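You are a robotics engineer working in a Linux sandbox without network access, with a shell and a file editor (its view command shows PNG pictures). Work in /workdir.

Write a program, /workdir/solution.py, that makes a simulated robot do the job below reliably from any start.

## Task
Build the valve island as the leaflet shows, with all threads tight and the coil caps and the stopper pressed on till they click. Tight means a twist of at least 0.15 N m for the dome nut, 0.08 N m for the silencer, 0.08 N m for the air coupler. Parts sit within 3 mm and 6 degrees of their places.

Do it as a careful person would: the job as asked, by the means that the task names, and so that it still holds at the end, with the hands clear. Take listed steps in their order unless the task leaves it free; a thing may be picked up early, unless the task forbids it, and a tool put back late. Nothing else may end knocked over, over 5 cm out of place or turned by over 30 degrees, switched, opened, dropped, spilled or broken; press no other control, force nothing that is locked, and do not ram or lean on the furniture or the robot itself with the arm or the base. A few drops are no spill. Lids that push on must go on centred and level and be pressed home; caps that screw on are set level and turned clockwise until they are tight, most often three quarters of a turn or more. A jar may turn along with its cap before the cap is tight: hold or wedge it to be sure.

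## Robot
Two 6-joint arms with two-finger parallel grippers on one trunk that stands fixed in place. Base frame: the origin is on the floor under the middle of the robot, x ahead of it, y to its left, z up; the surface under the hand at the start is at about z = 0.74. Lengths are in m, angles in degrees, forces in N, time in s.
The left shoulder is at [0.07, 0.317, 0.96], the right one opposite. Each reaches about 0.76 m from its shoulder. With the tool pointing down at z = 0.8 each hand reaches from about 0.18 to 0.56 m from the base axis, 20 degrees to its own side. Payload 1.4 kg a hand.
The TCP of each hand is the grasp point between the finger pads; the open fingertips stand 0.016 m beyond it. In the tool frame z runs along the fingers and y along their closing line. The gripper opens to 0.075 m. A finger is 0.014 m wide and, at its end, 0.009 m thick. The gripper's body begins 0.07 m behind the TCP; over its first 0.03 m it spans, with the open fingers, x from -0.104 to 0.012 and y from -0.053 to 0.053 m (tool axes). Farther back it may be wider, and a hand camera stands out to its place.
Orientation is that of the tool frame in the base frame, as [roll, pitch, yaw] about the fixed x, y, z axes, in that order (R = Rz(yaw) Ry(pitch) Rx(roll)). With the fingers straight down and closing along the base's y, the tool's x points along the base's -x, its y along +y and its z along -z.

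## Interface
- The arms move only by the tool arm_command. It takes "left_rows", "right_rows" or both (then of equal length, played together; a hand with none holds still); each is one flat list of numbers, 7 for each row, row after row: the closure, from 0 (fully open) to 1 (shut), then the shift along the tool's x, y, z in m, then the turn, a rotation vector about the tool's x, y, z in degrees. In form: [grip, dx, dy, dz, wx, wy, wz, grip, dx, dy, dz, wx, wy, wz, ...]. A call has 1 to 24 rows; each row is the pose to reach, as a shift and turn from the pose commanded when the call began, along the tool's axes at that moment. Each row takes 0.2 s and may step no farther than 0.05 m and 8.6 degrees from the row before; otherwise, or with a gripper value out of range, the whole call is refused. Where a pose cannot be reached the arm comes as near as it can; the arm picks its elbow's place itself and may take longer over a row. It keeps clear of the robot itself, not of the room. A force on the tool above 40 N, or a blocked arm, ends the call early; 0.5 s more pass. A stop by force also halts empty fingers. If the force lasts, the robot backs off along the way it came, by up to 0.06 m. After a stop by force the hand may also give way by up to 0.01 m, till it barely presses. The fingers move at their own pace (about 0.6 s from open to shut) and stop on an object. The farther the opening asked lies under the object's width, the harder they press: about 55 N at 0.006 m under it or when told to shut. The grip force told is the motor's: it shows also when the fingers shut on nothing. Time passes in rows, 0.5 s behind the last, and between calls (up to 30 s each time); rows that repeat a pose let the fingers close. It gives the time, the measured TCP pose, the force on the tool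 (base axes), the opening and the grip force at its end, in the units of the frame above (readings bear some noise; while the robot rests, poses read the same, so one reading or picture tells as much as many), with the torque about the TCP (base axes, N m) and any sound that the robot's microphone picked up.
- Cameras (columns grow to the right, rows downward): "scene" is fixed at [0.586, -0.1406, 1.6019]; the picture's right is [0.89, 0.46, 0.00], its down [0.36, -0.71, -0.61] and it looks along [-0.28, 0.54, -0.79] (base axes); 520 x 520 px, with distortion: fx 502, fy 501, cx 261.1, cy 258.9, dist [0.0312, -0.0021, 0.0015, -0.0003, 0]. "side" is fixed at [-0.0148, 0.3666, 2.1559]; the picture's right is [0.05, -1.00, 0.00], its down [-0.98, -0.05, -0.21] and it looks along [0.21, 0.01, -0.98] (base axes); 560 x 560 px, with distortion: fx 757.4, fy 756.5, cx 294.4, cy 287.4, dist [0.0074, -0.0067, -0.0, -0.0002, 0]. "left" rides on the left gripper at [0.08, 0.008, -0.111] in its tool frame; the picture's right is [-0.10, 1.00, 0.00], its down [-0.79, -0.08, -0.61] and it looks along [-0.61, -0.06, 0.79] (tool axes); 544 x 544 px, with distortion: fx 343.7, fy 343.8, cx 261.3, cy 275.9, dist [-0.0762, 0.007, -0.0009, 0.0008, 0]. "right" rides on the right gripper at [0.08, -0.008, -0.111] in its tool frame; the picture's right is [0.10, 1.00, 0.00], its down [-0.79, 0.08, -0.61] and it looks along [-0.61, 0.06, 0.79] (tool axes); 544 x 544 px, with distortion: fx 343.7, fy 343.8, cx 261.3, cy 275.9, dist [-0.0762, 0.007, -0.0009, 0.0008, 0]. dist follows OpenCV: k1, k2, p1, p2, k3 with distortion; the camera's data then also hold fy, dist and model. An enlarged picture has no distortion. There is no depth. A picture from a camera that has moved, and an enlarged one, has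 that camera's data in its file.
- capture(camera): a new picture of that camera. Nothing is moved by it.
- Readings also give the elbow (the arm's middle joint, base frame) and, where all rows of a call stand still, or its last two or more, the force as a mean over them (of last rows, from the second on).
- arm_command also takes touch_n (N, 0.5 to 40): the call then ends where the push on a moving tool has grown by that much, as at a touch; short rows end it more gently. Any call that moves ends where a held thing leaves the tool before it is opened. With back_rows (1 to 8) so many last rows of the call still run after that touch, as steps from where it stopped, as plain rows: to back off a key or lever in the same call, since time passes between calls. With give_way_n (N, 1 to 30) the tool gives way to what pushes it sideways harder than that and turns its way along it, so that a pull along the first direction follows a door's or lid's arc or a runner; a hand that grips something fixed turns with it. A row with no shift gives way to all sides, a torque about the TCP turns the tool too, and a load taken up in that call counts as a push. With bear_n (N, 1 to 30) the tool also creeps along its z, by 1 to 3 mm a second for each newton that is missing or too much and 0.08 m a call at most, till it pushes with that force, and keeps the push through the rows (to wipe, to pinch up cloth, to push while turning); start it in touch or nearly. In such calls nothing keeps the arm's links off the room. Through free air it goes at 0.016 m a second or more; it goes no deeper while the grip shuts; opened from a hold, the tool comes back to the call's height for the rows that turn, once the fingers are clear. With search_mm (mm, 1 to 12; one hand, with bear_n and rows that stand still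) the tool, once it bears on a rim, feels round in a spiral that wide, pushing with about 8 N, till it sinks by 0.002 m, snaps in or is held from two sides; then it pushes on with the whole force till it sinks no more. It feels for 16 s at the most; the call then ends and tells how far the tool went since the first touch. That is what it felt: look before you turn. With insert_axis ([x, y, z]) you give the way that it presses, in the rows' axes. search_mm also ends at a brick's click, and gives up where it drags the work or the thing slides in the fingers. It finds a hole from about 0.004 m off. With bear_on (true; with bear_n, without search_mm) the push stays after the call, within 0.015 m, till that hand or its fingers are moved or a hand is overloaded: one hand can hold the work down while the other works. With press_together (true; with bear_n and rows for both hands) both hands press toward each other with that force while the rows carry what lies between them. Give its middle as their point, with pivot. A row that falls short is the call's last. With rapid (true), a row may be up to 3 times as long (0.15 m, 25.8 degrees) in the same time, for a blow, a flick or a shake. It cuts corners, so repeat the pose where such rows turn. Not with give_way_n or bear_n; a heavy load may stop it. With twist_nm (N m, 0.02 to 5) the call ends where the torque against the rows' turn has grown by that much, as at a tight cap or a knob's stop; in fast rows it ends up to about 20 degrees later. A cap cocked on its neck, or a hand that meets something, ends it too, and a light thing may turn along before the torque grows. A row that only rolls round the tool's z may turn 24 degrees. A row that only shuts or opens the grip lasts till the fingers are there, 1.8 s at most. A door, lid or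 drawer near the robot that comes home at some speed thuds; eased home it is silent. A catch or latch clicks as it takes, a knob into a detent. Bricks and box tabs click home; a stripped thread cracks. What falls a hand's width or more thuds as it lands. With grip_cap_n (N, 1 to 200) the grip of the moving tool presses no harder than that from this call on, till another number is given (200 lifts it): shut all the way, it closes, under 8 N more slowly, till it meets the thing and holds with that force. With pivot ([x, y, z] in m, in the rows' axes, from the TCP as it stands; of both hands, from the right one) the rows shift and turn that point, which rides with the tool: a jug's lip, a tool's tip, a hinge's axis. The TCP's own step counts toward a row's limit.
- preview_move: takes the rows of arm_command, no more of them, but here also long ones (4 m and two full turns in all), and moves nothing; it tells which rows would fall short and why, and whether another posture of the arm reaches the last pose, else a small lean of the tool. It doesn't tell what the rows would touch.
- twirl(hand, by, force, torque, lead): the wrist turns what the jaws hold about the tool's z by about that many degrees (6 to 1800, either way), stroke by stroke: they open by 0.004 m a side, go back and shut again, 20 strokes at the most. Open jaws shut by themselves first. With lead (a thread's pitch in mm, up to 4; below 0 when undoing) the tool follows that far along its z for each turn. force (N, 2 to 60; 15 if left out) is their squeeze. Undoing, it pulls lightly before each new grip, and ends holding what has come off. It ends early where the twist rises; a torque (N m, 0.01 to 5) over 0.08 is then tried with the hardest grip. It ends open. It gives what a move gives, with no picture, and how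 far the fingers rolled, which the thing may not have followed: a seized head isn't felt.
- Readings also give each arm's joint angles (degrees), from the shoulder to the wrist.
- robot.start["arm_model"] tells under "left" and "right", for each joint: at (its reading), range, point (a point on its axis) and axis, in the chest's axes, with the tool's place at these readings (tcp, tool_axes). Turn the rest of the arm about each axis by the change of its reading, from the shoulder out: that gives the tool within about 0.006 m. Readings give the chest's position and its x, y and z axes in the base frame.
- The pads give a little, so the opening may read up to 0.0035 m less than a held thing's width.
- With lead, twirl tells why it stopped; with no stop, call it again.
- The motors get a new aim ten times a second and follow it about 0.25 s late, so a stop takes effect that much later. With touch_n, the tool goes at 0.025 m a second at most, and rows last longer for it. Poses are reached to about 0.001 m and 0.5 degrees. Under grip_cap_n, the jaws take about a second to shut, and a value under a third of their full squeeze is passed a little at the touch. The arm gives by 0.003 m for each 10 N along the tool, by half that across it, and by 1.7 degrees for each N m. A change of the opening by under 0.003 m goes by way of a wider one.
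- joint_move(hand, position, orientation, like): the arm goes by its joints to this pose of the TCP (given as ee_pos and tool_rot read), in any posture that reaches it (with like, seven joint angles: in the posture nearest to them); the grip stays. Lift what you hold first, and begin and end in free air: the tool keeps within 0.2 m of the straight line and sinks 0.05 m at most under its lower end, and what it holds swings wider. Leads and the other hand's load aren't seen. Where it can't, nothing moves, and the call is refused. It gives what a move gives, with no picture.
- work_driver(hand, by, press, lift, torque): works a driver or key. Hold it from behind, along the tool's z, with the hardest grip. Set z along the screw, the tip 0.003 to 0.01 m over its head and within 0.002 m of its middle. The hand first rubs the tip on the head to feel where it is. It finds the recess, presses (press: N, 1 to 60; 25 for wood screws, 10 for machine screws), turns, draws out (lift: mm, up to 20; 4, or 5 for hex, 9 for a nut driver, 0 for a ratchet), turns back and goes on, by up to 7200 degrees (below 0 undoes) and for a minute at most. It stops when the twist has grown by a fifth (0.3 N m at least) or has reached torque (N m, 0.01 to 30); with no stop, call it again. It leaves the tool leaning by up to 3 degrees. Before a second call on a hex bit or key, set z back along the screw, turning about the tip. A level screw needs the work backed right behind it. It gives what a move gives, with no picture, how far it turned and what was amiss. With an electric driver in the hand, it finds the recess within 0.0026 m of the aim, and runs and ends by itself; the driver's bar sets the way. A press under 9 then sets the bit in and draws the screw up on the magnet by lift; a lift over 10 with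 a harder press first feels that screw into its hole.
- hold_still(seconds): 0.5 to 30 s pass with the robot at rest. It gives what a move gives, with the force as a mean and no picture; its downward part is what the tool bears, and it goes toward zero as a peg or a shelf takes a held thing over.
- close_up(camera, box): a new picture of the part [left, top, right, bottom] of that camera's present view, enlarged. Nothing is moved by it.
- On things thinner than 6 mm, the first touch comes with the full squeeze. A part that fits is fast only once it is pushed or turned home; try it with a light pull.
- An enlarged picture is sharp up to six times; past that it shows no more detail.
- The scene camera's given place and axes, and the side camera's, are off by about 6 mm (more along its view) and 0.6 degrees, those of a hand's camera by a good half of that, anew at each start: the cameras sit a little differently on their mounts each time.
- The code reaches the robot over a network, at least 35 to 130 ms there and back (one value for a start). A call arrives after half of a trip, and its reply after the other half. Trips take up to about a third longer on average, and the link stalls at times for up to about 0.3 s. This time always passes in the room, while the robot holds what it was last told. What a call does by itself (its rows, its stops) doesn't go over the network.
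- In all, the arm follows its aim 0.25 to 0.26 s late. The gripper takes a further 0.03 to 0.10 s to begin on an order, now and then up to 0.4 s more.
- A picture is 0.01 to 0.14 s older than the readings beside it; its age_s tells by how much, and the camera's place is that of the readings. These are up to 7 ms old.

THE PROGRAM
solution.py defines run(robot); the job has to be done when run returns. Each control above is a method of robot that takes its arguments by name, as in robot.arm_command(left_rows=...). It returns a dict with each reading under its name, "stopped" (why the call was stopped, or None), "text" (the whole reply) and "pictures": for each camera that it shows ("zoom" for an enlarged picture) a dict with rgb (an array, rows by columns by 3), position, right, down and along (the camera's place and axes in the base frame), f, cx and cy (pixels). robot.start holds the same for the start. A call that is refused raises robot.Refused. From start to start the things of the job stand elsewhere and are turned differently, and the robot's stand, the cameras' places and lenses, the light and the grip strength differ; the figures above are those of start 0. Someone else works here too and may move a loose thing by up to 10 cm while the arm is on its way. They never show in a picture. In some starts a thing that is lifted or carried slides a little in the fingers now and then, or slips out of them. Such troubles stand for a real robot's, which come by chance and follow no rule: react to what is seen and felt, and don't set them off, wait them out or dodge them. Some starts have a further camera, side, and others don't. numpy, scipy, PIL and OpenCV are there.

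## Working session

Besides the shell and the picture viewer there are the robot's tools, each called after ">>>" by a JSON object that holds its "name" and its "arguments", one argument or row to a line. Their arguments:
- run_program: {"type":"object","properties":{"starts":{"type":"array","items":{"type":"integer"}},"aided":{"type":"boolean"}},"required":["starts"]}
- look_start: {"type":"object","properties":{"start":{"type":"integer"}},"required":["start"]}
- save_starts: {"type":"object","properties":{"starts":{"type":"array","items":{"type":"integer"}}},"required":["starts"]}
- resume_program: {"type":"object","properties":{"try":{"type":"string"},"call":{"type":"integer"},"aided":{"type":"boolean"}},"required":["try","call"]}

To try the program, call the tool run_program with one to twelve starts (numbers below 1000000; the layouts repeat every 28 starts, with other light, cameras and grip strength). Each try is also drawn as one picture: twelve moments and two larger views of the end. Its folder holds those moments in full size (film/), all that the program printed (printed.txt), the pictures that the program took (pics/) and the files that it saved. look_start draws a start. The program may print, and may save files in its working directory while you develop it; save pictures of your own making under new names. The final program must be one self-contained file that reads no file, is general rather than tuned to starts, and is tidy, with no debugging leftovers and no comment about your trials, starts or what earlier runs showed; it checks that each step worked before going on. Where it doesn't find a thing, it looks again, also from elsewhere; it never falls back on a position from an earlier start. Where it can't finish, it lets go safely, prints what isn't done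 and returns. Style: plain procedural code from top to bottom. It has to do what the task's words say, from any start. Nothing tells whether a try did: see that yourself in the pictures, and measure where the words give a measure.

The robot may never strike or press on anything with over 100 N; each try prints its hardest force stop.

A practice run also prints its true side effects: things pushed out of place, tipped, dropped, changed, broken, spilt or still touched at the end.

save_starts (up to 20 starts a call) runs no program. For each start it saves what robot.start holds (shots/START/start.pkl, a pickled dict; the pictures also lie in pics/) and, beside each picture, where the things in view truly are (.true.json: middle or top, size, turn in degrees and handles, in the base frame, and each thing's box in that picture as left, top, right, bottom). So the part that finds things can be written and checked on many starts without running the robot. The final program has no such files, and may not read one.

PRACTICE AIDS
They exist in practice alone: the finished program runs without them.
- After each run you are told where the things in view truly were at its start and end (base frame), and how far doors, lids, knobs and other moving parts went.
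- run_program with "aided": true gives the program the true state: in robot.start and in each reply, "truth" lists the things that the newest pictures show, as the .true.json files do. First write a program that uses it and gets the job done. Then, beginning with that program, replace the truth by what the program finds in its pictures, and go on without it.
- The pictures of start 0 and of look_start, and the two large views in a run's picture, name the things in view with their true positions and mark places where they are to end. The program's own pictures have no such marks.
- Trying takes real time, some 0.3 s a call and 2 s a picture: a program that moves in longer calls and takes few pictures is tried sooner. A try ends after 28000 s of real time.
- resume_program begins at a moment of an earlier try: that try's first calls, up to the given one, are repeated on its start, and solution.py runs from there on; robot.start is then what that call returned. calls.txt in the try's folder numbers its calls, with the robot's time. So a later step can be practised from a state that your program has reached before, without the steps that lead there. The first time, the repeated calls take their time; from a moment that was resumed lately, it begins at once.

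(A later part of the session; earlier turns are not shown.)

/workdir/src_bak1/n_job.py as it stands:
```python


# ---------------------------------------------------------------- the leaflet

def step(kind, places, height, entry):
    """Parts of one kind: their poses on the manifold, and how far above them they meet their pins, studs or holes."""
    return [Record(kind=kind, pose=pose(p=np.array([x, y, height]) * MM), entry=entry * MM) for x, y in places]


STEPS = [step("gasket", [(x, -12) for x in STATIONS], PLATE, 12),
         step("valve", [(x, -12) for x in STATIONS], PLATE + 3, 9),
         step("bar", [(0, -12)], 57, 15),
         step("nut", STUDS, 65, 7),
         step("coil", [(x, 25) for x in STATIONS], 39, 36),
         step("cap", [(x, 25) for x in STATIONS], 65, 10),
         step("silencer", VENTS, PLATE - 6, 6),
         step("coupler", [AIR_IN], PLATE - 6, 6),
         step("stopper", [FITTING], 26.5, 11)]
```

```bash
cd /workdir; cat src/k_handling.py src/n_job.py
```

```text
# ---------------------------------------------------------------- taking and putting down

LEAST_RATE = 0.05 * DEG / MM


def glide(cell, hand, poses, opening=None, last=4 * MM):
    """Moves the tool through true poses on straight lines, slowing down toward the last one."""
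    postures, start = [], tool_pose(cell, hand)
    for end in poses:
        gap = unshift(inverse(start) @ end)
        postures += straight(cell, hand, start, end, paced(norm(gap[:3]) + 0.2 * norm(gap[3:]), 8 * MM, 0.03, last if end is poses[-1] else 0.02))
        start = end
    return drive(cell, hand, [row(q, opening) for q in postures + postures[-1:]])


def run_in(cell, hand, goal, heights):
    """Joint readings at some distances before a pose, on a straight way along which no joint stands still.

    A joint that keeps turning one way keeps its friction, so the error seen at one stop holds for the next.
    """
    J = jacobian(hand, joints_for(cell, hand, goal))
    way = (goal - backed_off(goal, 1.0))[:3, 3]
    rates = np.linalg.solve(J, np.r_[way, 0, 0, 0])
    rates[[0, 2, 5]] = np.array([1, np.sign(rates[2]), -1]) * np.maximum(abs(rates[[0, 2, 5]]) * [0, 1, 0], LEAST_RATE)
    rates[[1, 3, 4]] = np.linalg.solve(J[:3, [1, 3, 4]], way - J[:3, [0, 2, 5]] @ rates[[0, 2, 5]])
    turning = J[3:] @ rates
    poses = [backed_off(goal, h) for h in heights]
    poses = np.array([pose(shift([0, 0, 0, *-turning * max(h, 0)])[:3, :3] @ T[:3, :3], T[:3, 3]) for h, T in zip(heights, poses)])
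    return joints_for(cell, hand, poses, np.sign(rates))


def arrive(cell, hand, goal, height, opening=None, without=()):
    """Travels to the stop at a height before a pose."""
    first, *rest = run_in(cell, hand, goal, height + np.array([16, 8, 3, 0]) * MM)
    travel(cell, hand, first, opening, without, rest)


def close_in(cell, hand, goal, height, free=True):
    """Goes on toward a pose till a height before it, taking up any error on the way."""
    arm = cell.arms[hand]
    now = norm((tool_pose(cell, hand) - goal)[:3, 3])
    k = paced(max(now - height, MM), 6 * MM, 10 * MM, 3 * MM)
    first, *rest = run_in(cell, hand, goal, [now, *now + (height - now) * k])
    taken_up = np.minimum(k * max(1, (now - height) / max(now - 2 * MM, MM)), 1)
    postures = [q + (arm.q - first) * (1 - share) for q, share in zip(rest, taken_up)]
    return drive(cell, hand, [row(q) for q in postures + postures[-1:]], free)


def bear_down(cell, hand, goal, force):
    """Lowers the tool slowly to a pose, and presses down there."""
    start = tool_pose(cell, hand)
    postures = straight(cell, hand, start, goal, paced(norm((goal - start)[:3, 3]), 3 * MM, 4 * MM, 3 * MM))
    push = np.r_[-force * UP, 0, 0, 0]
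    return drive(cell, hand, [row(q) for q in postures] + [row(postures[-1], push=push * k) for k in (0.5, 1, 1)], free=False)


def work_fingers(cell, hand, opening, force=None):
    """Opens or shuts the fingers where they are; shut, they press with the force."""
    options = {} if force is None else {"grip_cap_n": float(force)}
    rows = [float(np.clip(1 - opening / FULL_OPENING, 0, 1)), 0, 0, 0, 0, 0, 0]
    cell.arms[hand].opening = opening
    for attempt in range(2):
        reply = cell.robot.arm_command(**{hand + "_rows": rows}, **options)
        take_readings(cell, reply)
        if not reply["stopped"]:
            return
        lose_aim(cell, hand)


def others_than(cell, thing):
    return [other for other in cell.things if other is not thing]


def measure_part(cell, view, thing):
    """Finds the followed part in a view."""
    least = 0.25 if thing.kind == "coupler" else 0.4
    fit = measure(cell, view, MODELS[thing.kind], lambda x: part_pose(cell, x), others_than(cell, thing), least)
    thing.pose = part_pose(cell)
    return fit


def view_part(cell, hand, thing, margin):
    """An enlarged picture of the followed part."""
    thing.pose = part_pose(cell)
    return shoot(cell, hand, middle_of(thing), MODELS[thing.kind].radius + margin)


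def held_pose(cell):
    return cell.part_start @ shift(cell.x[PART])


def loosen_grip(cell, doubt):
    """Admits that the held part may have slid between the pads."""
    frame = tool_pose(cell, cell.holder) @ pose(p=0.5 * TIP * UP)
    loosen_part(cell, frame, doubt * np.array([1, 0.1, 1, 10, 50, 10]))


def find_in_hand(cell, view, thing):
    """Measures the held part, allowing for ever larger slides if it isn't where it was."""
    for doubt in (0, 1.5 * MM, 5 * MM):
        loosen_grip(cell, doubt)
        if measure_part(cell, view, thing):
            cell.arms[cell.holder].load = apply(held_pose(cell), body_balls(thing.kind)[:, :3])
            return
    raise RuntimeError(f"the {thing.kind} is not in the fingers as it was")


def follow(cell, thing):
    """Has the filter follow a loose part from its last known place."""
    spin = min(3 * MM / MODELS[thing.kind].radius, 0.3) if MODELS[thing.kind].symmetry != ROUND or thing.pose[2, 2] < 0.9 else 0.01
    level = abs(apply(thing.pose, MODELS[thing.kind].corners)[:, 2].min() - TABLE) < 1.5 * MM and not crowded(thing, cell.things)
    set_part(cell, thing.pose, [4 * MM, 4 * MM, 0.3 * MM, 0.005, 0.005, spin] if level else [4 * MM, 4 * MM, 2.5 * MM, 0.07, 0.07, spin])


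def note_grip(cell, hand, place):
    """Tells the filter that the fingers have drawn the part to their middle and, if its width says so, squared it."""
    reframe_part(cell, hand)
    askew = np.arccos(min(abs(held_pose(cell)[1, :3] @ place.axis), 1))
    frame = pose(tool_pose(cell, hand)[:3, :3], apply(part_pose(cell), place.point))
    loosen_part(cell, frame, [0.7 * MM + 5 * MM * askew, 3 * MM, 0.4 * MM + 5 * MM * askew, 4 * DEG + askew / 2, DEG + askew / 4, 10 * DEG + askew / 2])
    doubt = 0.6 * DEG + askew * (0.4 if cell.arms[hand].width > place.width + MM else 0.05)

    def misfit(x):
        held = cell.part_start @ shift(x[PART])
        return np.array([apply(held, place.point)[1], held[0, :3] @ place.axis, held[2, :3] @ place.axis])
    learn(cell, misfit, np.diag(np.array([0.3 * MM, doubt, doubt]) ** -2.0))


def depth_of(thing, tool):
    """How far under a part's top the fingertips stand at a tool pose."""
    return apply(thing.pose, MODELS[thing.kind].corners)[:, 2].max() - apply(tool, TIP * UP)[2]


def best_opening(cell, thing, tool, width):
    """The opening that leaves the fingers most room between a part and all that is round it."""
    openings, columns = np.minimum(width + np.arange(6, 25, 3) * MM, FULL_OPENING), obstacles(cell, [thing])
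    gaps = np.array([min(clearance(columns, tool[None], balls)[0], above_table(tool[None], balls)[0] + 7 * MM)
                     for balls in map(hand_balls, openings)])
    return openings[(np.exp((width - openings) / (6 * MM)) + np.exp(-gaps / (3 * MM))).argmin()]


def hover_over(cell, plan):
    """Brings the open fingers over a part and measures it; tells whether the planned grasp still suits it."""
    hand, thing, grasp = plan.hand, plan.thing, plan.grasp
    for attempt in range(3):
        goal = thing.pose @ grasp.tool
        arrive(cell, hand, goal, max(HOVER, depth_of(thing, goal) + 12 * MM), best_opening(cell, thing, goal, grasp.opening))
        follow(cell, thing)
        if not measure_part(cell, view_part(cell, hand, thing, 0.018), thing):
            cell.things = others_than(cell, thing)
            take_stock(cell, shoot(cell, hand))
            return False
        gap = unshift(inverse(goal) @ thing.pose @ grasp.tool)
        cost = pose_costs(cell, hand, (thing.pose @ grasp.tool)[None], grasp.opening + 6 * MM, obstacles(cell, [thing]))
        if cost == np.inf and norm(gap[:3]) > 2 * MM:
            return False
        if norm(gap[:3]) < 7 * MM and norm(gap[3:]) < 6 * DEG:
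            return True
    return False


def reach_grip(cell, hand, goal, place, slack=3.5 * MM):
    """Lowers the open fingers round a part and corrects where they end; for a flat part they come down on its support."""
    beyond = 0 if place.floor else -3 * MM
    close_in(cell, hand, goal, beyond, bool(place.floor))
    for attempt in range(5):
        miss = (tool_pose(cell, hand) - goal)[:3, 3]
        if norm(miss @ goal[:3, :3] * [1, 0.7, 1]) < (2.5 + 0.3 * attempt) * MM or not place.floor:
            break
        if attempt < 4 and cell.arms[hand].force[2] < 4:
            glide(cell, hand, [goal], last=2 * MM)
    if miss[2] > slack:
        raise RuntimeError("the fingers are held up on their way down")


def shut_on(cell, hand, thing, place, widest=0.0):
    """Grips a part, and checks its width."""
    work_fingers(cell, hand, 0, place.force)
    if not place.width - 2.8 * MM < cell.arms[hand].width < max(place.width, widest) + 4.5 * MM:
        raise RuntimeError(f"the fingers missed the {thing.kind}")


def take(cell, plan):
    """Grips a part, a nut above its flange, and lifts it; gives False where it turns out to lie otherwise than planned."""
    hand, thing, grasp = plan.hand, plan.thing, plan.grasp
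    thing.pose, cell.handled = plan.start, thing
    cell.tried.append(plan.start @ grasp.tool)
    if not hover_over(cell, plan):
        return False
    close_in(cell, hand, thing.pose @ grasp.tool, 12 * MM)
    measure_part(cell, view_part(cell, hand, thing, 0.01), thing)
    reach_grip(cell, hand, thing.pose @ grasp.tool, grasp.site, 9 * MM)
    opening = cell.arms[hand].opening
    shut_on(cell, hand, thing, grasp.site, grasp.opening)
    if thing.kind == "nut" and cell.arms[hand].width > grasp.site.width + 1.3 * MM and thing.pose[2, 2] > 0.9:
        higher = moved(tool_pose(cell, hand), 2.5 * MM * UP)
        work_fingers(cell, hand, opening)
        glide(cell, hand, [higher], last=2 * MM)
        shut_on(cell, hand, thing, grasp.site, grasp.opening)
    note_grip(cell, hand, grasp.site)
    glide(cell, hand, [backed_off(tool_pose(cell, hand), HOVER)], last=0.015)
    find_in_hand(cell, view_part(cell, hand, thing, 0.008), thing)
    cell.tried.pop()
    return True


def let_go(cell, hand, thing):
    """Opens the fingers a little and draws them up, clear of the part; the robot may have eased its aim meanwhile."""
    arm, tool = cell.arms[hand], tool_pose(cell, hand)
    reframe_part(cell, None)
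    thing.pose, arm.load = part_pose(cell), np.zeros((0, 3))
    work_fingers(cell, hand, best_opening(cell, thing, tool, arm.width) * 0.7 + arm.width * 0.3)
    arm.lag_doubt[:3, :3] += 0.15 * AIM_LOST[:3, :3]
    glide(cell, hand, [backed_off(tool, max(depth_of(thing, tool) + 12 * MM, 25 * MM))], last=0.015)


def put_aside(cell, thing, later_costs=None):
    """Sets the held part down, upright if its grip allows, on a free spot that later_costs(spots, columns) favours."""
    hand, columns = cell.holder, obstacles(cell, [thing])
    spots = free_spots(cell, thing.kind, columns)
    onward = later_costs(spots, columns) if later_costs else np.zeros(12 * len(spots))
    release = plan_release(cell, hand, thing, inverse(held_pose(cell)), cell.arms[hand].width, spots, onward, columns)
    if release.cost == np.inf:
        release.pose = release.rest = moved(thing.pose, UP * (TABLE - apply(thing.pose, MODELS[thing.kind].corners)[:, 2].min() + 5 * MM))
    for attempt in range(2):
        arrive(cell, hand, release.pose @ inverse(held_pose(cell)), 20 * MM, without=[thing])
        before = held_pose(cell)
        loosen_grip(cell, 0.3 * MM)
        find_in_hand(cell, view_part(cell, hand, thing, 0.008), thing)
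        if norm(unshift(inverse(before) @ held_pose(cell))[3:]) < 5 * DEG:
            break
    close_in(cell, hand, release.pose @ inverse(held_pose(cell)), -2 * MM, False)
    let_go(cell, hand, thing)
    thing.pose = moved(release.rest, (thing.pose - release.pose)[:3, 3] * [1, 1, 0])


# ---------------------------------------------------------------- the leaflet

def step(kind, places, height, entry, rest=0, lead=0.0):
    """Parts of one kind: their poses on the manifold, and how far above them they meet their pins or holes, and their threads.

    Half hidden by the fingers, a part looks farther from the camera than it is, by lead.
    """
    return [Record(kind=kind, pose=pose(p=np.array([x, y, height]) * MM), entry=entry * MM, rest=rest * MM, lead=lead * MM) for x, y in places]


STEPS = [step("gasket", [(x, -12) for x in STATIONS], PLATE, 12),
         step("valve", [(x, -12) for x in STATIONS], PLATE + 3, 9.5, lead=0.4),
         step("bar", [(0, -12)], 57, 15),
         step("nut", STUDS, 65, 7.1, 5.9, lead=0.4),
         step("coil", [(x, 25) for x in STATIONS], 39, 35, lead=1.7),
         step("cap", [(x, 25) for x in STATIONS], 65, 10, lead=1.1),
         step("silencer", VENTS, PLATE - 6, 7, 3, lead=1.0),
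         step("coupler", [AIR_IN], PLATE - 6, 7.6, 3, lead=0.5),
         step("stopper", [FITTING], 26.5, 13, lead=1.3)]
SEATS = list(itertools.chain(*STEPS))
PATIENCE = 800


def occupant(cell, seat):
    """The part that is on a seat, if any."""
    return next((t for t in cell.things if t.kind == seat.kind and t.seat is not None and norm((t.seat - seat.pose)[:2, 3]) < 5 * MM), None)


def is_done(cell, seat):
    return occupant(cell, seat) is not None and occupant(cell, seat).fast


def loose_parts(cell, kind):
    return [t for t in cell.things if t.kind == kind and t.seat is None]


def surroundings(cell, thing):
    """The obstacles as they will stand when a part's turn comes."""
    earlier = list(itertools.takewhile(lambda seat: seat.kind != thing.kind, SEATS))
    gone = [t for t in cell.things if any(t.kind == seat.kind for seat in earlier)]
    built = [columns_of(Record(kind=seat.kind, pose=manifold_pose(cell) @ seat.pose)) for seat in earlier]
    return np.vstack([obstacles(cell, [thing] + gone)] + built)


def adopt(cell, seat):
    """A part that is taken for loose but stands square on a seat becomes that seat's, yet to be checked."""
    driven = seat.kind in THREADED + PRESSED
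    for thing in loose_parts(cell, seat.kind):
        own = inverse(manifold_pose(cell)) @ thing.pose
        offset, yaw = (own - seat.pose)[:3, 3], np.arctan2(own[1, 0], own[0, 0])
        if norm(offset[:2]) < 3 * MM and own[2, 2] > 0.99 and offset[2] < (seat.entry + MM if driven else 2 * MM):
            if driven or np.cos(yaw * MODELS[seat.kind].symmetry) > 0.98:
                thing.seat = pose(turn(2, yaw if driven else np.round(yaw / np.pi) * np.pi), seat.pose[:3, 3] + UP * np.clip(offset[2], 0, seat.rest))
                return thing
    return None


def free_hands(cell):
    """Lets go of a part on its seat, draws the hands up, and sets a loose part down."""
    if cell.holder is not None and cell.arms[cell.holder].width < 3 * MM:
        cell.arms[cell.holder].load, cell.holder = np.zeros((0, 3)), None
    if cell.holder is not None and cell.handled.seat is not None:
        let_go(cell, cell.holder, cell.handled)
    for hand, arm in cell.arms.items():
        if arm.opening == 0 and hand != cell.holder:
            work_fingers(cell, hand, min(arm.width + 10 * MM, FULL_OPENING))
        if tool_pose(cell, hand)[2, 3] < TABLE + 0.1:
            glide(cell, hand, [backed_off(tool_pose(cell, hand), HOVER)], last=0.015)
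    if cell.P[MANIFOLD, MANIFOLD][0, 0] > (10 * MM) ** 2:
        regain_manifold(cell)
    if cell.holder is not None:
        put_aside(cell, cell.handled)


def recover(cell):
    """After a mishap: frees the hands, forgets where the parts near it were, and looks anew."""
    free_hands(cell)
    if cell.handled is not None:
        place = middle_of(cell.handled)
        cell.things = [t for t in cell.things if t.seat is not None or t.kind not in WANTED or norm(middle_of(t) - place) > 0.08]
    loosen_manifold(cell, 2 * MM)
    survey(cell)


def recheck(cell):
    """Looks again at the gaskets and coils that nothing holds down yet, for a mishap may have pulled one off."""
    for seat in SEATS:
        stack = [t for t in cell.things if t.seat is not None and norm((t.seat - seat.pose)[:2, 3]) < MM]
        if seat.kind in ("gasket", "coil") and is_done(cell, seat) and len(stack) == 1:
            check_seat(cell, None, stack[0], seat)


def gather(cell):
    """Pushes up the loose parts that no grasp will suit when their turn comes."""
    left_alone, upset = loose_parts(cell, "bar"), False
    cell.tried = []
    for attempt in range(10):
        try:
            if upset:
                recover(cell)
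            upset = False
            parts = [t for kind in WANTED for t in loose_parts(cell, kind) if all(t is not other for other in left_alone)]
            thing = next((t for t in parts if stranded(cell, t)), None)
            if thing is None:
                return
            if not push_part(cell, thing):
                left_alone.append(thing)
        except (RuntimeError, cell.robot.Refused) as mishap:
            print(f"pushing: {mishap}")
            upset = True
    free_hands(cell)


def fetch(cell, seat):
    """Takes a loose part a step toward a seat; gives it once it has entered there, still held."""
    if not loose_parts(cell, seat.kind):
        search(cell, survey(cell), lambda: loose_parts(cell, seat.kind), 20)
    if not loose_parts(cell, seat.kind):
        raise RuntimeError(f"no {seat.kind} is to be found")
    plan = plan_move(cell, loose_parts(cell, seat.kind), seat)
    if plan is None or plan.cost > 2 * STRANDED:
        thing = loose_parts(cell, seat.kind)[0] if plan is None else plan.thing
        if stranded(cell, thing) and push_part(cell, thing):
            return None
    if plan is None:
        raise RuntimeError(f"no grasp is open on a {seat.kind}")
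    if not take(cell, plan):
        return None
    if plan.seat is None:
        return put_aside(cell, plan.thing, functools.partial(onward_costs, cell, seat))
    enter(cell, plan, seat)
    return plan.thing


def work_on(cell, seat):
    """Does the next thing that a seat needs: finds a part, moves it nearer, or fits and fastens it."""
    cell.sounds = ""
    thing = occupant(cell, seat) or adopt(cell, seat) or fetch(cell, seat)
    if thing is None:
        return
    cell.handled, hand = thing, cell.holder
    if thing.kind in THREADED:
        if hand is not None:
            start_thread(cell, hand, thing)
        hand = screw_in(cell, hand, thing, seat)
    elif hand is not None:
        press_home(cell, hand, over_seat(cell, thing.seat, 0), (8, 12) if thing.kind in PRESSED else (3,))
        let_go(cell, hand, thing)
    elif thing.kind in PRESSED:
        hand = push_top(cell, thing)
        thing.presses += 1
    thing.fast = thing.kind not in PRESSED or clicked(cell) or thing.presses > 1
    check_seat(cell, hand, thing, seat)


def finish_seat(cell, seat):
    """Works on a seat, and on any earlier one that has come undone, till it is done or too many tries have failed."""
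    upset, mishaps, began = False, 0, cell.clock
    cell.tried = []
    for attempt in range(24):
        try:
            if upset:
                recover(cell)
                if mishaps % 4 == 2:
                    recheck(cell)
            upset = False
            work_on(cell, next(seat for seat in SEATS if not is_done(cell, seat)))
        except (RuntimeError, cell.robot.Refused) as mishap:
            print(f"{seat.kind}: {mishap}")
            upset, mishaps = True, mishaps + 1
        if is_done(cell, seat):
            return
        if mishaps > 12 or cell.clock - began > PATIENCE:
            break
    raise RuntimeError(f"the {seat.kind} could not be fitted")


def withdraw(cell):
    """Frees the hands and folds the arms away, as far as that goes."""
    for attempt in range(3):
        try:
            free_hands(cell)
            for hand in SIDE:
                park(cell, hand)
            return
        except (RuntimeError, cell.robot.Refused) as mishap:
            print(f"withdrawing: {mishap}")
            cell.P[MANIFOLD, MANIFOLD] = np.diag([5 * MM, 5 * MM, 2 * DEG]) ** 2


def run(robot):
    cell = new_cell(robot)
    try:
        get_bearings(cell)
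        take_inventory(cell)
        for seat in SEATS:
            if seat.kind == "bar":
                gather(cell)
            finish_seat(cell, seat)
    except (RuntimeError, robot.Refused) as mishap:
        print(f"Giving up: {mishap}")
    withdraw(cell)
    missing = [seat.kind for seat in SEATS if not is_done(cell, seat)]
    print("Not done: " + ", ".join(missing) if missing else "The valve island is built.")
```

```bash
cd /workdir; cat src/k_pushing.py; cat dev/full.py dev/rig.py
```

```text
# ---------------------------------------------------------------- pushing a part to where it can be gripped
#
# The pusher is the end of the shut fingers or, for a longer reach, the end of the bar, held aslope.

STRANDED = 11
FAIR_PICK = 6
LIFTS = (20 * MM, 70 * MM)
FINGER_END = TIP_CORNERS * [1, 0.01, 1]
BAR_END = np.array([[89, -8, 0], [89, 8, 0]]) * MM
BAR_GRASPS = [Record(site=place, tool=grasp_at(place, side, tilt * DEG), opening=place.width, cost=4 + place.cost + abs(tilt) / 40)
              for place in (site((-x, 0, 4), 90, 16, 1, 55, x / 40) for x in (20, 45, 68)) for side in (1, -1) for tilt in (-20, 0, 20, 35, 46)]


def stranded(cell, thing):
    """Whether a part lies so that there will be no fair grasp on it."""
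    columns = surroundings(cell, thing)
    return not any(grasp.cost < STRANDED for count in (1500, 12000, 40000) for hand in working_hands(cell)
                   for grasp in rough_grasps(cell, hand, thing, count, columns))


def push_ways(cell, thing):
    """The shifts that take a part, without meeting anything, toward places where it could be gripped, and what each leaves to do."""
    lengths, place, columns = np.arange(0, 0.26, 0.015)[:, None], SITES[thing.kind][0], surroundings(cell, thing)
    ways = copies(48)[:, :3, 0] * lengths[..., None]
    ends = middle_of(thing) * [1, 1, 0] + TABLE * UP + ways
    gaps = gap_to(obstacles(cell, [thing]), apply(thing.pose, body_balls(thing.kind)[:, :3]) + ways[:, :, None]).min(-1)
    x, y, _ = np.moveaxis(apply(inverse(cell.bench), ends), -1, 0)
    free = np.logical_and.accumulate((gaps > min(gaps[0, 0] - MM, 6 * MM)) & (abs(x) < 0.52) & (y > -0.14)
                                     & (ends[..., 0] > min(ends[0, 0, 0] - MM, 0.18)))
    grasps = copies(12)[:, None] @ np.array([grasp_at(place, 1, tilt * DEG) for tilt in (-28, -10, 15, 32, 46)])
    tools = np.array([pose(p=end) @ grasps for end in ends[free]]).reshape(-1, 4, 4)
    costs = np.full(free.shape, 20.0)
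    for hand in working_hands(cell):
        costs[free] = np.minimum(costs[free], 2 * pose_costs(cell, hand, tools, place.width + 12 * MM, columns).reshape(-1, 60).min(1))
    costs[1:] = (costs[1:] + costs[:-1]) / 2
    left = np.minimum.accumulate((np.where(costs < 12, costs, np.inf) + lengths / 0.01)[::-1])[::-1] - lengths / 0.01
    good = free & (lengths > 0.025) & (lengths < 0.125) & (left < np.inf)
    return Record(ways=ways[good], costs=(left + lengths / 0.06)[good])


def lifted_off(poses, load, height):
    """Tool poses drawn up from those of a push; a held bar is also drawn back along itself."""
    if not len(load):
        return backed_off(poses, height + 15 * MM)
    poses, outward = poses.copy(), poses[..., :3, :3] @ load[norm(load).argmax(), :3]
    poses[..., :3, 3] += height * UP - 35 * MM * outward / norm(outward)[..., None]
    return poses


def strew_pushes(random, thing, pushes, grip, count):
    """Random tool poses at which pushes begin and end, with the fingers or, if grip gives its pose in the tool frame, with the bar."""
    k = random.integers(len(pushes.ways), size=count)
    ahead, askew = pushes.ways[k] / norm(pushes.ways[k])[:, None], random.normal(0, 12, count) * DEG
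    headings = np.arctan2(ahead[:, 1], ahead[:, 0]) + askew + random.integers(4, size=count) * np.pi / 2
    angles = np.c_[headings, random.uniform([-55, -20], [35, 20], (count, 2)) * DEG]
    R = Rotation.from_euler("ZYX", angles).as_matrix() @ FINGERS_DOWN
    corners, middle = apply(thing.pose, MODELS[thing.kind].corners), middle_of(thing)
    height, run_up = np.ptp(corners[:, 2]), random.uniform(8 * MM, 22 * MM, count)
    end = FINGER_END if grip is None else apply(grip, BAR_END)
    places = middle + ahead * (((corners - middle) @ ahead.T).min(0) - 9 * MM - run_up)[:, None] - R @ end.mean(0)
    costs = pushes.costs[k] + 6 * abs(np.sin(2 * askew)) + 2 * abs(angles[:, 2])
    if grip is not None:
        along = R @ grip[:3, 0]
        slope, forward = -along[:, 2], (along * ahead).sum(1)
        places += along * (np.minimum(10 * MM, 0.4 * height / np.maximum(slope, 0.01)) * (forward < 0.7))[:, None]
        costs += np.where((slope > 0.07) & (slope < 0.7) & (forward > -0.35), 4 * slope, np.inf)
    places[:, 2] = corners[:, 2].min() + min(0.6 * height - 7 * MM, MM) - (R[:, 2] @ end.T).min(1)
    starts, stops = np.tile(np.eye(4), (2, count, 1, 1))
    starts[:, :3, :3] = stops[:, :3, :3] = R
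    starts[:, :3, 3], stops[:, :3, 3] = places, places + pushes.ways[k] + ahead * run_up[:, None]
    return starts, stops, costs, pushes.ways[k]


def best_push(cell, hand, thing, pushes, grip, count):
    """The best of some random pushes, judged by the postures and by the narrowest gap on the way."""
    starts, stops, costs, ways = strew_pushes(cell.random, thing, pushes, grip, count)
    columns = obstacles(cell, [thing] + ([] if grip is None else loose_parts(cell, "bar")))
    with_part, opening = np.vstack([columns, columns_of(thing)]), 0 if grip is None else 16 * MM
    load = np.zeros((0, 4)) if grip is None else np.c_[apply(grip, body_balls("bar")[:, :3]), body_balls("bar")[:, 3]]
    for poses, near in ((starts, with_part), (stops, columns)):
        good = np.isfinite(costs)
        costs[good] += pose_costs(cell, hand, poses[good], opening, near, 70 * MM)
    stages = [(lifted_off(starts, load, height), with_part) for height in LIFTS] + [(starts, with_part)]
    stages += [(lifted_off(stops, load, height), columns) for height in LIFTS]
    gaps = np.where(np.isfinite(costs), 1.0, 0)
    for poses, near in stages + [(starts + (stops - starts) * share, columns) for share in np.linspace(1, 0.1, 10)]:
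        good = gaps > 3 * MM
        gaps[good] = np.minimum(gaps[good], clearance(near, poses[good], np.vstack([load, hand_balls(opening)])))
    costs += np.where(gaps > 3 * MM, 25 * np.exp(-abs(gaps) / (5 * MM)), np.inf)
    best = costs.argmin()
    return Record(cost=costs[best], gap=gaps[best], hand=hand, start=starts[best], stop=stops[best], load=load, way=ways[best], pick=None)


def picking_costs(cell, hand, grasp, poses, columns):
    """What a grasp costs on the bar at each of some poses."""
    tools = poses.reshape(-1, 4, 4) @ grasp.tool
    return np.minimum(pose_costs(cell, hand, tools, grasp.opening + 10 * MM, columns) + repeat_costs(cell, tools), 30)


def plan_push(cell, thing, pushes):
    """The best push for a part; pick is the plan by which the bar has to be taken for it, if any."""
    plans = [best_push(cell, hand, thing, pushes, None, 4000) for hand in working_hands(cell)]
    for bar in loose_parts(cell, "bar"):
        columns, starts = obstacles(cell, [bar]), bar.pose @ copies(2)
        spots = free_spots(cell, "bar", columns).reshape(-1, 4, 4)
        spots = spots[clearance(columns, spots, body_balls("bar")) > 12 * MM]
        for hand, grasp in itertools.product(working_hands(cell), BAR_GRASPS):
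            costs = picking_costs(cell, hand, grasp, np.vstack([starts, spots]), columns) + FAIR_PICK * (np.arange(len(spots) + 2) > 1)
            if costs.min() < 2 * FAIR_PICK:
                push = best_push(cell, hand, thing, pushes, inverse(grasp.tool), 15000)
                push.cost += grasp.cost + costs.min()
                push.pick = Record(cost=costs[:2].min(), hand=hand, thing=bar, grasp=grasp, start=starts[costs[:2].argmin()])
                plans.append(push)
    return min(plans, key=lambda plan: plan.cost)


def take_bar(cell, pick):
    """Takes the bar as planned for a push, and tells whether it did; one that lies badly for that is only laid better."""
    if pick.cost < FAIR_PICK:
        return take(cell, pick)
    onward = functools.partial(picking_costs, cell, pick.hand, pick.grasp)
    plan = plan_relay(cell, pick.thing, onward)
    if plan.cost == np.inf:
        raise RuntimeError("no grasp is open on the bar")
    if take(cell, plan):
        put_aside(cell, pick.thing, onward)
    return False


def sweep(cell, push, held):
    """Brings the pusher down behind a part, moves it slowly along the table, and lifts it off; tells whether the way there was clear."""
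    hand, postures = push.hand, []
    low, high = (lifted_off(push.start, push.load, height) for height in LIFTS)
    goal = joints_for(cell, hand, high)
    if gaps_along(cell, hand, route(cell, hand, goal, held), obstacles(cell, held)).min() < 2 * MM:
        return False
    travel(cell, hand, goal, None if held else MM, held)
    measure_manifold(cell, shoot(cell, hand))
    glide(cell, hand, [low])
    stops = [tool_pose(cell, hand), push.start, push.stop] + [lifted_off(push.stop, push.load, height) for height in LIFTS]
    for start, end in zip(stops, stops[1:]):
        postures += straight(cell, hand, start, end, paced(norm((end - start)[:3, 3]), 4 * MM, 8 * MM, 3 * MM))
    loosen_manifold(cell, 3 * MM)
    drive(cell, hand, [row(q) for q in postures + postures[-1:]])
    return True


def look_closer(cell, thing):
    """Measures a loose part with a hand's camera; one that is not there is struck off, and False is given."""
    view = look_at(cell, middle_of(thing), (0.2, 0.38))
    if view is None:
        return True
    follow(cell, thing)
    if not measure_part(cell, view_part(cell, view.hand, thing, 0.02), thing):
        take_stock(cell, view)
    return any(thing is other for other in cell.things)


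def push_part(cell, thing):
    """Pushes a part once toward a place where it can be gripped, and finds it again; gives False if no push is open."""
    pushes = push_ways(cell, thing)
    push = plan_push(cell, thing, pushes) if len(pushes.ways) and thing.kind != "bar" else Record(cost=np.inf)
    if push.cost == np.inf:
        return False
    if not look_closer(cell, thing):
        return True
    pushes, held = push_ways(cell, thing), [] if push.pick is None else [push.pick.thing]
    if not len(pushes.ways) or held and not take_bar(cell, push.pick):
        return True
    for attempt in range(3):
        push = best_push(cell, push.hand, thing, pushes, held_pose(cell) if held else None, 60000)
        if push.cost < np.inf and sweep(cell, push, held):
            thing.pose = moved(thing.pose, push.way)
            break
    if held:
        put_aside(cell, held[0])
    cell.things, cell.handled = others_than(cell, thing), thing
    if gap_to(columns_of(cell.things[0]), middle_of(thing)) < 0.15:
        regain_manifold(cell)
    search(cell, survey(cell), lambda: shortfall(cell, thing.kind) <= 0, 6)
    return True
from rig import *
run=guarded(prog.run)
# development wrapper: logs calls, keeps pictures with their cameras, saves checkpoints
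import os;os.environ['OMP_NUM_THREADS']=os.environ['OPENBLAS_NUM_THREADS']='1'
import sys,time,pickle,json,traceback,copy
sys.path.insert(0,'/workdir/dev')
import numpy as np,cv2,types
cv2.setNumThreads(1)
import build
prog=types.ModuleType('prog');sys.modules['prog']=prog;SRC=build.source();open('prog_used.py','w').write(SRC);exec(compile(SRC,os.path.abspath('prog_used.py'),'exec'),prog.__dict__)
from prog import *
np.set_printoptions(precision=2,suppress=True,linewidth=200)
LOG=open('log.txt','w');T0=time.time()
G=types.SimpleNamespace(calls=0,clock=0,truth=None,n=0,last=None)
def log(*a):
    print('[%d %.0f/%.0f/%.0f]'%(G.calls,G.clock,time.time()-T0,time.process_time()),*a,file=LOG);LOG.flush()
class Proxy:
    def __init__(s,r):s.r=r;s.start=r.start;s.Refused=r.Refused;G.truth=r.start.get('truth');s.f=open('texts.txt','w')
    def __getattr__(s,n):
        f=getattr(s.r,n)
        def call(**k):
            try:r=f(**k)
            finally:G.calls+=1
            G.clock=r.get('clock',G.clock);G.truth=r.get('truth') or G.truth;G.last=r
            print(G.calls,n,{a:(len(b)//7 if 'rows' in a and isinstance(b,list) else b) for a,b in k.items()},'\n',r['text'] if n not in('capture','close_up') else '',file=s.f);s.f.flush()
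            if r.get('stopped'):log('  STOP',n,r['stopped'])
            if 'heard:' in r['text']:log('  HEARD',r['text'].partition('heard:')[2].partition('\n')[0])
            return r
        return call
def keep(name,obj):pickle.dump(obj,open(name+'.pkl','wb'))
def snap(cell):
    c=copy.copy(cell);c.robot=None;return c
def pack(v):
    u=copy.copy(v);u.rgb=cv2.imencode('.jpg',v.rgb,[1,97,cv2.IMWRITE_JPEG_SAMPLING_FACTOR,cv2.IMWRITE_JPEG_SAMPLING_FACTOR_444])[1];u.hidden=cv2.imencode('.png',v.hidden)[1];return u
def light(cell):
    c=snap(cell);c.work=None;c.lenses={k:Record(**{**vars(l),'rgb':np.zeros((len(l.rgb),1,3),np.uint8),'hidden':np.zeros((len(l.rgb),1),np.uint8)}) for k,l in c.lenses.items()};return c
def hook(name):
    def deco(w):
        f=getattr(prog,name);g=lambda *a,**k:w(f,*a,**k);setattr(prog,name,g);globals()[name]=g;return g
    return deco
DRIVES=open('drives.pkl','wb');os.makedirs('m',exist_ok=True)
NAME={id(m):k for k,m in MODELS.items()}
@hook('fit_edges')
def _(f,*a,**k):
    r=f(*a,**k)
    if r is not None and (getattr(G,'fit',None) is None or r.quality>G.fit.quality):G.fit=r
    return r
@hook('learn_fit')
def _(f,*a,**k):
    G.strain=f(*a,**k);return G.strain
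@hook('measure')
def _(f,cell,view,shape,place,*a,**k):
    G.n+=1;G.fit=None;G.strain=-1;name='work' if shape is cell.work else NAME.get(id(shape),'fingers');before=inverse(camera_pose(cell,view.hand))@place(cell.x)
    keep('m/%03d'%G.n,dict(cell=light(cell),view=pack(view),name=name,others=a[0] if a else k.get('others',()),call=G.calls))
    r=f(cell,view,shape,place,*a,**k);after=inverse(camera_pose(cell,view.hand))@place(cell.x);d=unshift(inverse(before)@after)
    im=view.rgb[:,:,::-1].copy();im[view.hidden>0]=im[view.hidden>0]*.8+[40,0,0]
    if G.fit is not None:
        for p in project(view,apply(G.fit.pose,G.fit.edges.points)):cv2.circle(im,tuple(int(round(x*16)) for x in p),12,(0,0,255) if r is None else (255,0,255),-1,cv2.LINE_AA,4)
    cv2.imwrite('m/%03d_%s.jpg'%(G.n,name),im)
    log('  measure',G.n,name,'OK' if r else 'FAIL','q %.2f sup %d strain %.1f'%((G.fit.quality,G.fit.support,G.strain) if G.fit else (0,0,0)),'moved',d[:3]/MM,d[3:]/DEG)
    return r
@hook('drive')
def _(f,cell,hand,rows,*a,**k):
    arm=cell.arms[hand];b=dict(hand=hand,q0=arm.q,aim0=arm.aim,lag0=arm.lag.copy(),lean0=arm.lean,t0=cell.clock,rows=[(r.q,r.push) for r in rows],opt=k,load=len(arm.load))
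    r=f(cell,hand,rows,*a,**k);pickle.dump(dict(b,q1=arm.q,aim1=arm.aim,lag1=arm.lag.copy(),t1=cell.clock,extra=cell.extra,F=arm.force),DRIVES);DRIVES.flush();e=(forward(hand,arm.q)-forward(hand,rows[-1].q))[:3,3]
    log('  drive',hand,len(rows),k or '','err',e/MM,'dq',(arm.q-rows[-1].q)/DEG,'F',arm.force,'Mz %.2f'%arm.moment[2],'w %.1f'%(arm.width/MM),'z %.1f'%((tool_pose(cell,hand)[2,3]-TABLE)/MM),'T' if cell.extra>SETTLING_TIME else '');return r
def guarded(f):
    def run(robot):
        try:f(Proxy(robot))
        except Exception:log(traceback.format_exc());print(traceback.format_exc()[-600:])
        import resource;log('end rss',resource.getrusage(0).ru_maxrss//1024)
    return run
def checkpoint(name,cell,**k):
    keep('ck_'+name,dict(cell=snap(cell),calls=G.calls,**k));log('CHECKPOINT',name,G.calls)
def restore(robot,path):
    d=pickle.load(open('/workdir/runs/'+path+'.pkl','rb'));d['cell'].robot=robot;d['cell'].clock=robot.start['clock']-time.process_time();G.calls=d['calls'];return Record(**d)
def brief(cell,plan):
    e=seat_error(cell,plan.seat);arm=cell.arms[plan.hand]
    return 'off %s %s F %s M %s w %.1f'%(e[:3]/MM,e[3:]/DEG,arm.force,arm.moment,arm.width/MM)
def pl(p):return 'plan %s %s cost %.1f w %.0f tilt %.0f %s'%(p.thing.kind,p.hand,p.cost,p.grasp.site.width/MM,np.arccos(-(p.start@p.grasp.tool)[2,2])/DEG,'relay askew %.0f'%(norm(unshift(inverse(p.grasp.tool)@p.grasp.squared)[3:])/DEG) if p.seat is None else '') if p else 'no plan'

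START=int(os.getcwd().split('start')[-1]) if 'start' in os.getcwd() else 0
def where(t):return '%s %s up %s'%(t.kind,np.round(t.pose[:3,3]/MM-[0,0,740]),t.pose[2,:3])
@hook('plan_move')
def _(f,cell,*a,**k):
    p=f(cell,*a,**k);log(pl(p),where(p.thing) if p else '');return p
@hook('work_on')
def _(f,cell,seat):
    log('WORK',seat.kind,seat.pose[:2,3]/MM);G.seat=seat
    try:return f(cell,seat)
    except Exception as e:
        log('MISHAP',repr(e),'in',[x.name for x in traceback.extract_tb(e.__traceback__) if x.name not in('_','<lambda>')][1:]);keep('mishap%d'%G.calls,light(cell));raise
@hook('enter')
def _(f,cell,plan,*a):
    G.plan=plan;G.looks=0;r=f(cell,plan,*a);log('ENTERED',plan.thing.kind,'tries',G.looks//2,brief(cell,plan));return r
@hook('look_at_seat')
def _(f,cell,*a,**k):
    r=f(cell,*a,**k);G.looks+=1;log('  seat',brief(cell,G.plan));return r
@hook('check_seat')
def _(f,cell,hand,thing,*a):
    seat=pose(thing.seat[:3,:3],a[0].pose[:3,3])
    try:return f(cell,hand,thing,*a)
    finally:e=seat_error(cell,seat);log('CHECK',thing.kind,e[:3]/MM,e[3:]/DEG,'manifold',cell.x[MANIFOLD]/[MM,MM,DEG])
@hook('shut_on')
def _(f,cell,hand,thing,place,*a):
    o=cell.arms[hand].width;d=(inverse(tool_pose(cell,hand))@thing.pose)
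    try:return f(cell,hand,thing,place,*a)
    finally:log('  shut',thing.kind,'from %.1f to %.1f (%.1f)'%(o/MM,cell.arms[hand].width/MM,place.width/MM),'site in tool',apply(d,place.point)/MM)
@hook('take_stock')
def _(f,cell,view,*a):
    old=list(cell.things);G.stock=getattr(G,'stock',0)+1;keep('stock%02d'%G.stock,dict(cell=light(cell),view=pack(view)));r=f(cell,view,*a)
    gone=[t for t in old if all(t is not u for u in cell.things)];new=[t for t in cell.things if all(t is not u for u in old)]
    log('STOCK',G.stock,view.hand,'gone',[where(t) for t in gone],'new',[where(t) for t in new] if len(new)<9 else len(new),'missing',{k:n-sum(t.kind==k for t in cell.things) for k,n in WANTED.items() if n!=sum(t.kind==k for t in cell.things)});return r
@hook('plan_stroke')
def _(f,cell,*a):
    r=f(cell,*a);log(' stroke',r.hand,'angle %.0f tilt %.0f w %.0f'%(r.angle/DEG,np.arccos(-r.grip[2,2])/DEG,r.site.width/MM),'manifold',cell.x[MANIFOLD]/[MM,MM,DEG]);return r
@hook('turn_held')
def _(f,cell,hand,thing,*a,**k):
    T=tool_pose(cell,hand);r=f(cell,hand,thing,*a,**k);d=unshift(tool_pose(cell,hand)@inverse(T))[5];d=d if d<.5 else d-2*np.pi;thing.total=getattr(thing,'total',0)-d
    e=seat_error(cell,thing.seat);log(' turned %.0f total %.0f'%(-d/DEG,thing.total/DEG),'twist %.2f'%a[2],r,'off',e[:3]/MM,e[3:5]/DEG,'F',cell.arms[hand].force,'M',cell.arms[hand].moment,'w %.1f'%(cell.arms[hand].width/MM));return r
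@hook('start_thread')
def _(f,cell,hand,thing):
    G.pull=tool_pose(cell,hand)[2,3];return f(cell,hand,thing)
@hook('let_go')
def _(f,cell,hand,thing):
    if getattr(G,'pull',None):log(' PULL rose %.1f'%((tool_pose(cell,hand)[2,3]-G.pull)/MM),'F',cell.arms[hand].force);G.pull=None
    return f(cell,hand,thing)
@hook('plan_release')
def _(f,cell,hand,*a):
    r=f(cell,hand,*a)
    if cell.holder:log('release cost %.1f'%r.cost,*(() if r.cost==np.inf else (np.round(r.pose[:2,3]/MM),'lean %.0f up %.1f'%(np.arccos(min(r.pose[2,2],1))/DEG,r.rest[2,2]))))
    return r
@hook('recover')
def _(f,cell):
    log('RECOVER')
    try:return f(cell)
    except Exception as e:log('MISHAP',repr(e),'in',[x.name for x in traceback.extract_tb(e.__traceback__) if x.name not in('_','<lambda>')][1:]);raise
@hook('finish_seat')
def _(f,cell,seat):
    keep('ck%02d'%[s is seat for s in itertools.chain(*STEPS)].index(True),dict(cell=light(cell),calls=G.calls));r=f(cell,seat);log('DONE',seat.kind);return r
@hook('take_inventory')
def _(f,cell):
    f(cell);log('OPENED')
def resume(robot,run,n):
    d=pickle.load(open('/workdir/runs/%s/ck%02d.pkl'%(run,n),'rb'));cell=d['cell'];cell.robot=robot;cell.clock=robot.start['clock']-time.process_time();G.calls=d['calls'];remodel(cell);return cell
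@hook('push_part')
def _(f,cell,thing,*a):
    log('WORK push',where(thing));keep('push%d'%G.calls,light(cell))
    try:r=f(cell,thing,*a);log('PUSHED',r,[where(t) for t in loose_parts(cell,thing.kind)]);return r
    except Exception as e:
        log('MISHAP',repr(e),'in',[x.name for x in traceback.extract_tb(e.__traceback__) if x.name not in('_','<lambda>')][1:]);keep('mishap%d'%G.calls,light(cell));raise
@hook('plan_push')
def _(f,cell,*a):
    P=f(cell,*a);log('plan push',P.hand,'cost %.1f'%P.cost,np.round(P.way/MM),'fingers' if P.pick is None else 'bar x%.0f pick %.1f'%(P.pick.grasp.site.point[0]/MM,P.pick.cost));return P
@hook('sweep')
def _(f,cell,P,held):
    log('SWEEP cost %.1f'%P.cost,np.round(P.way/MM),'tilt %.0f'%(np.arccos(-P.start[2,2])/DEG),'slope %.0f'%(-np.arcsin((P.start@held_pose(cell))[2,0])/DEG));return f(cell,P,held)
```

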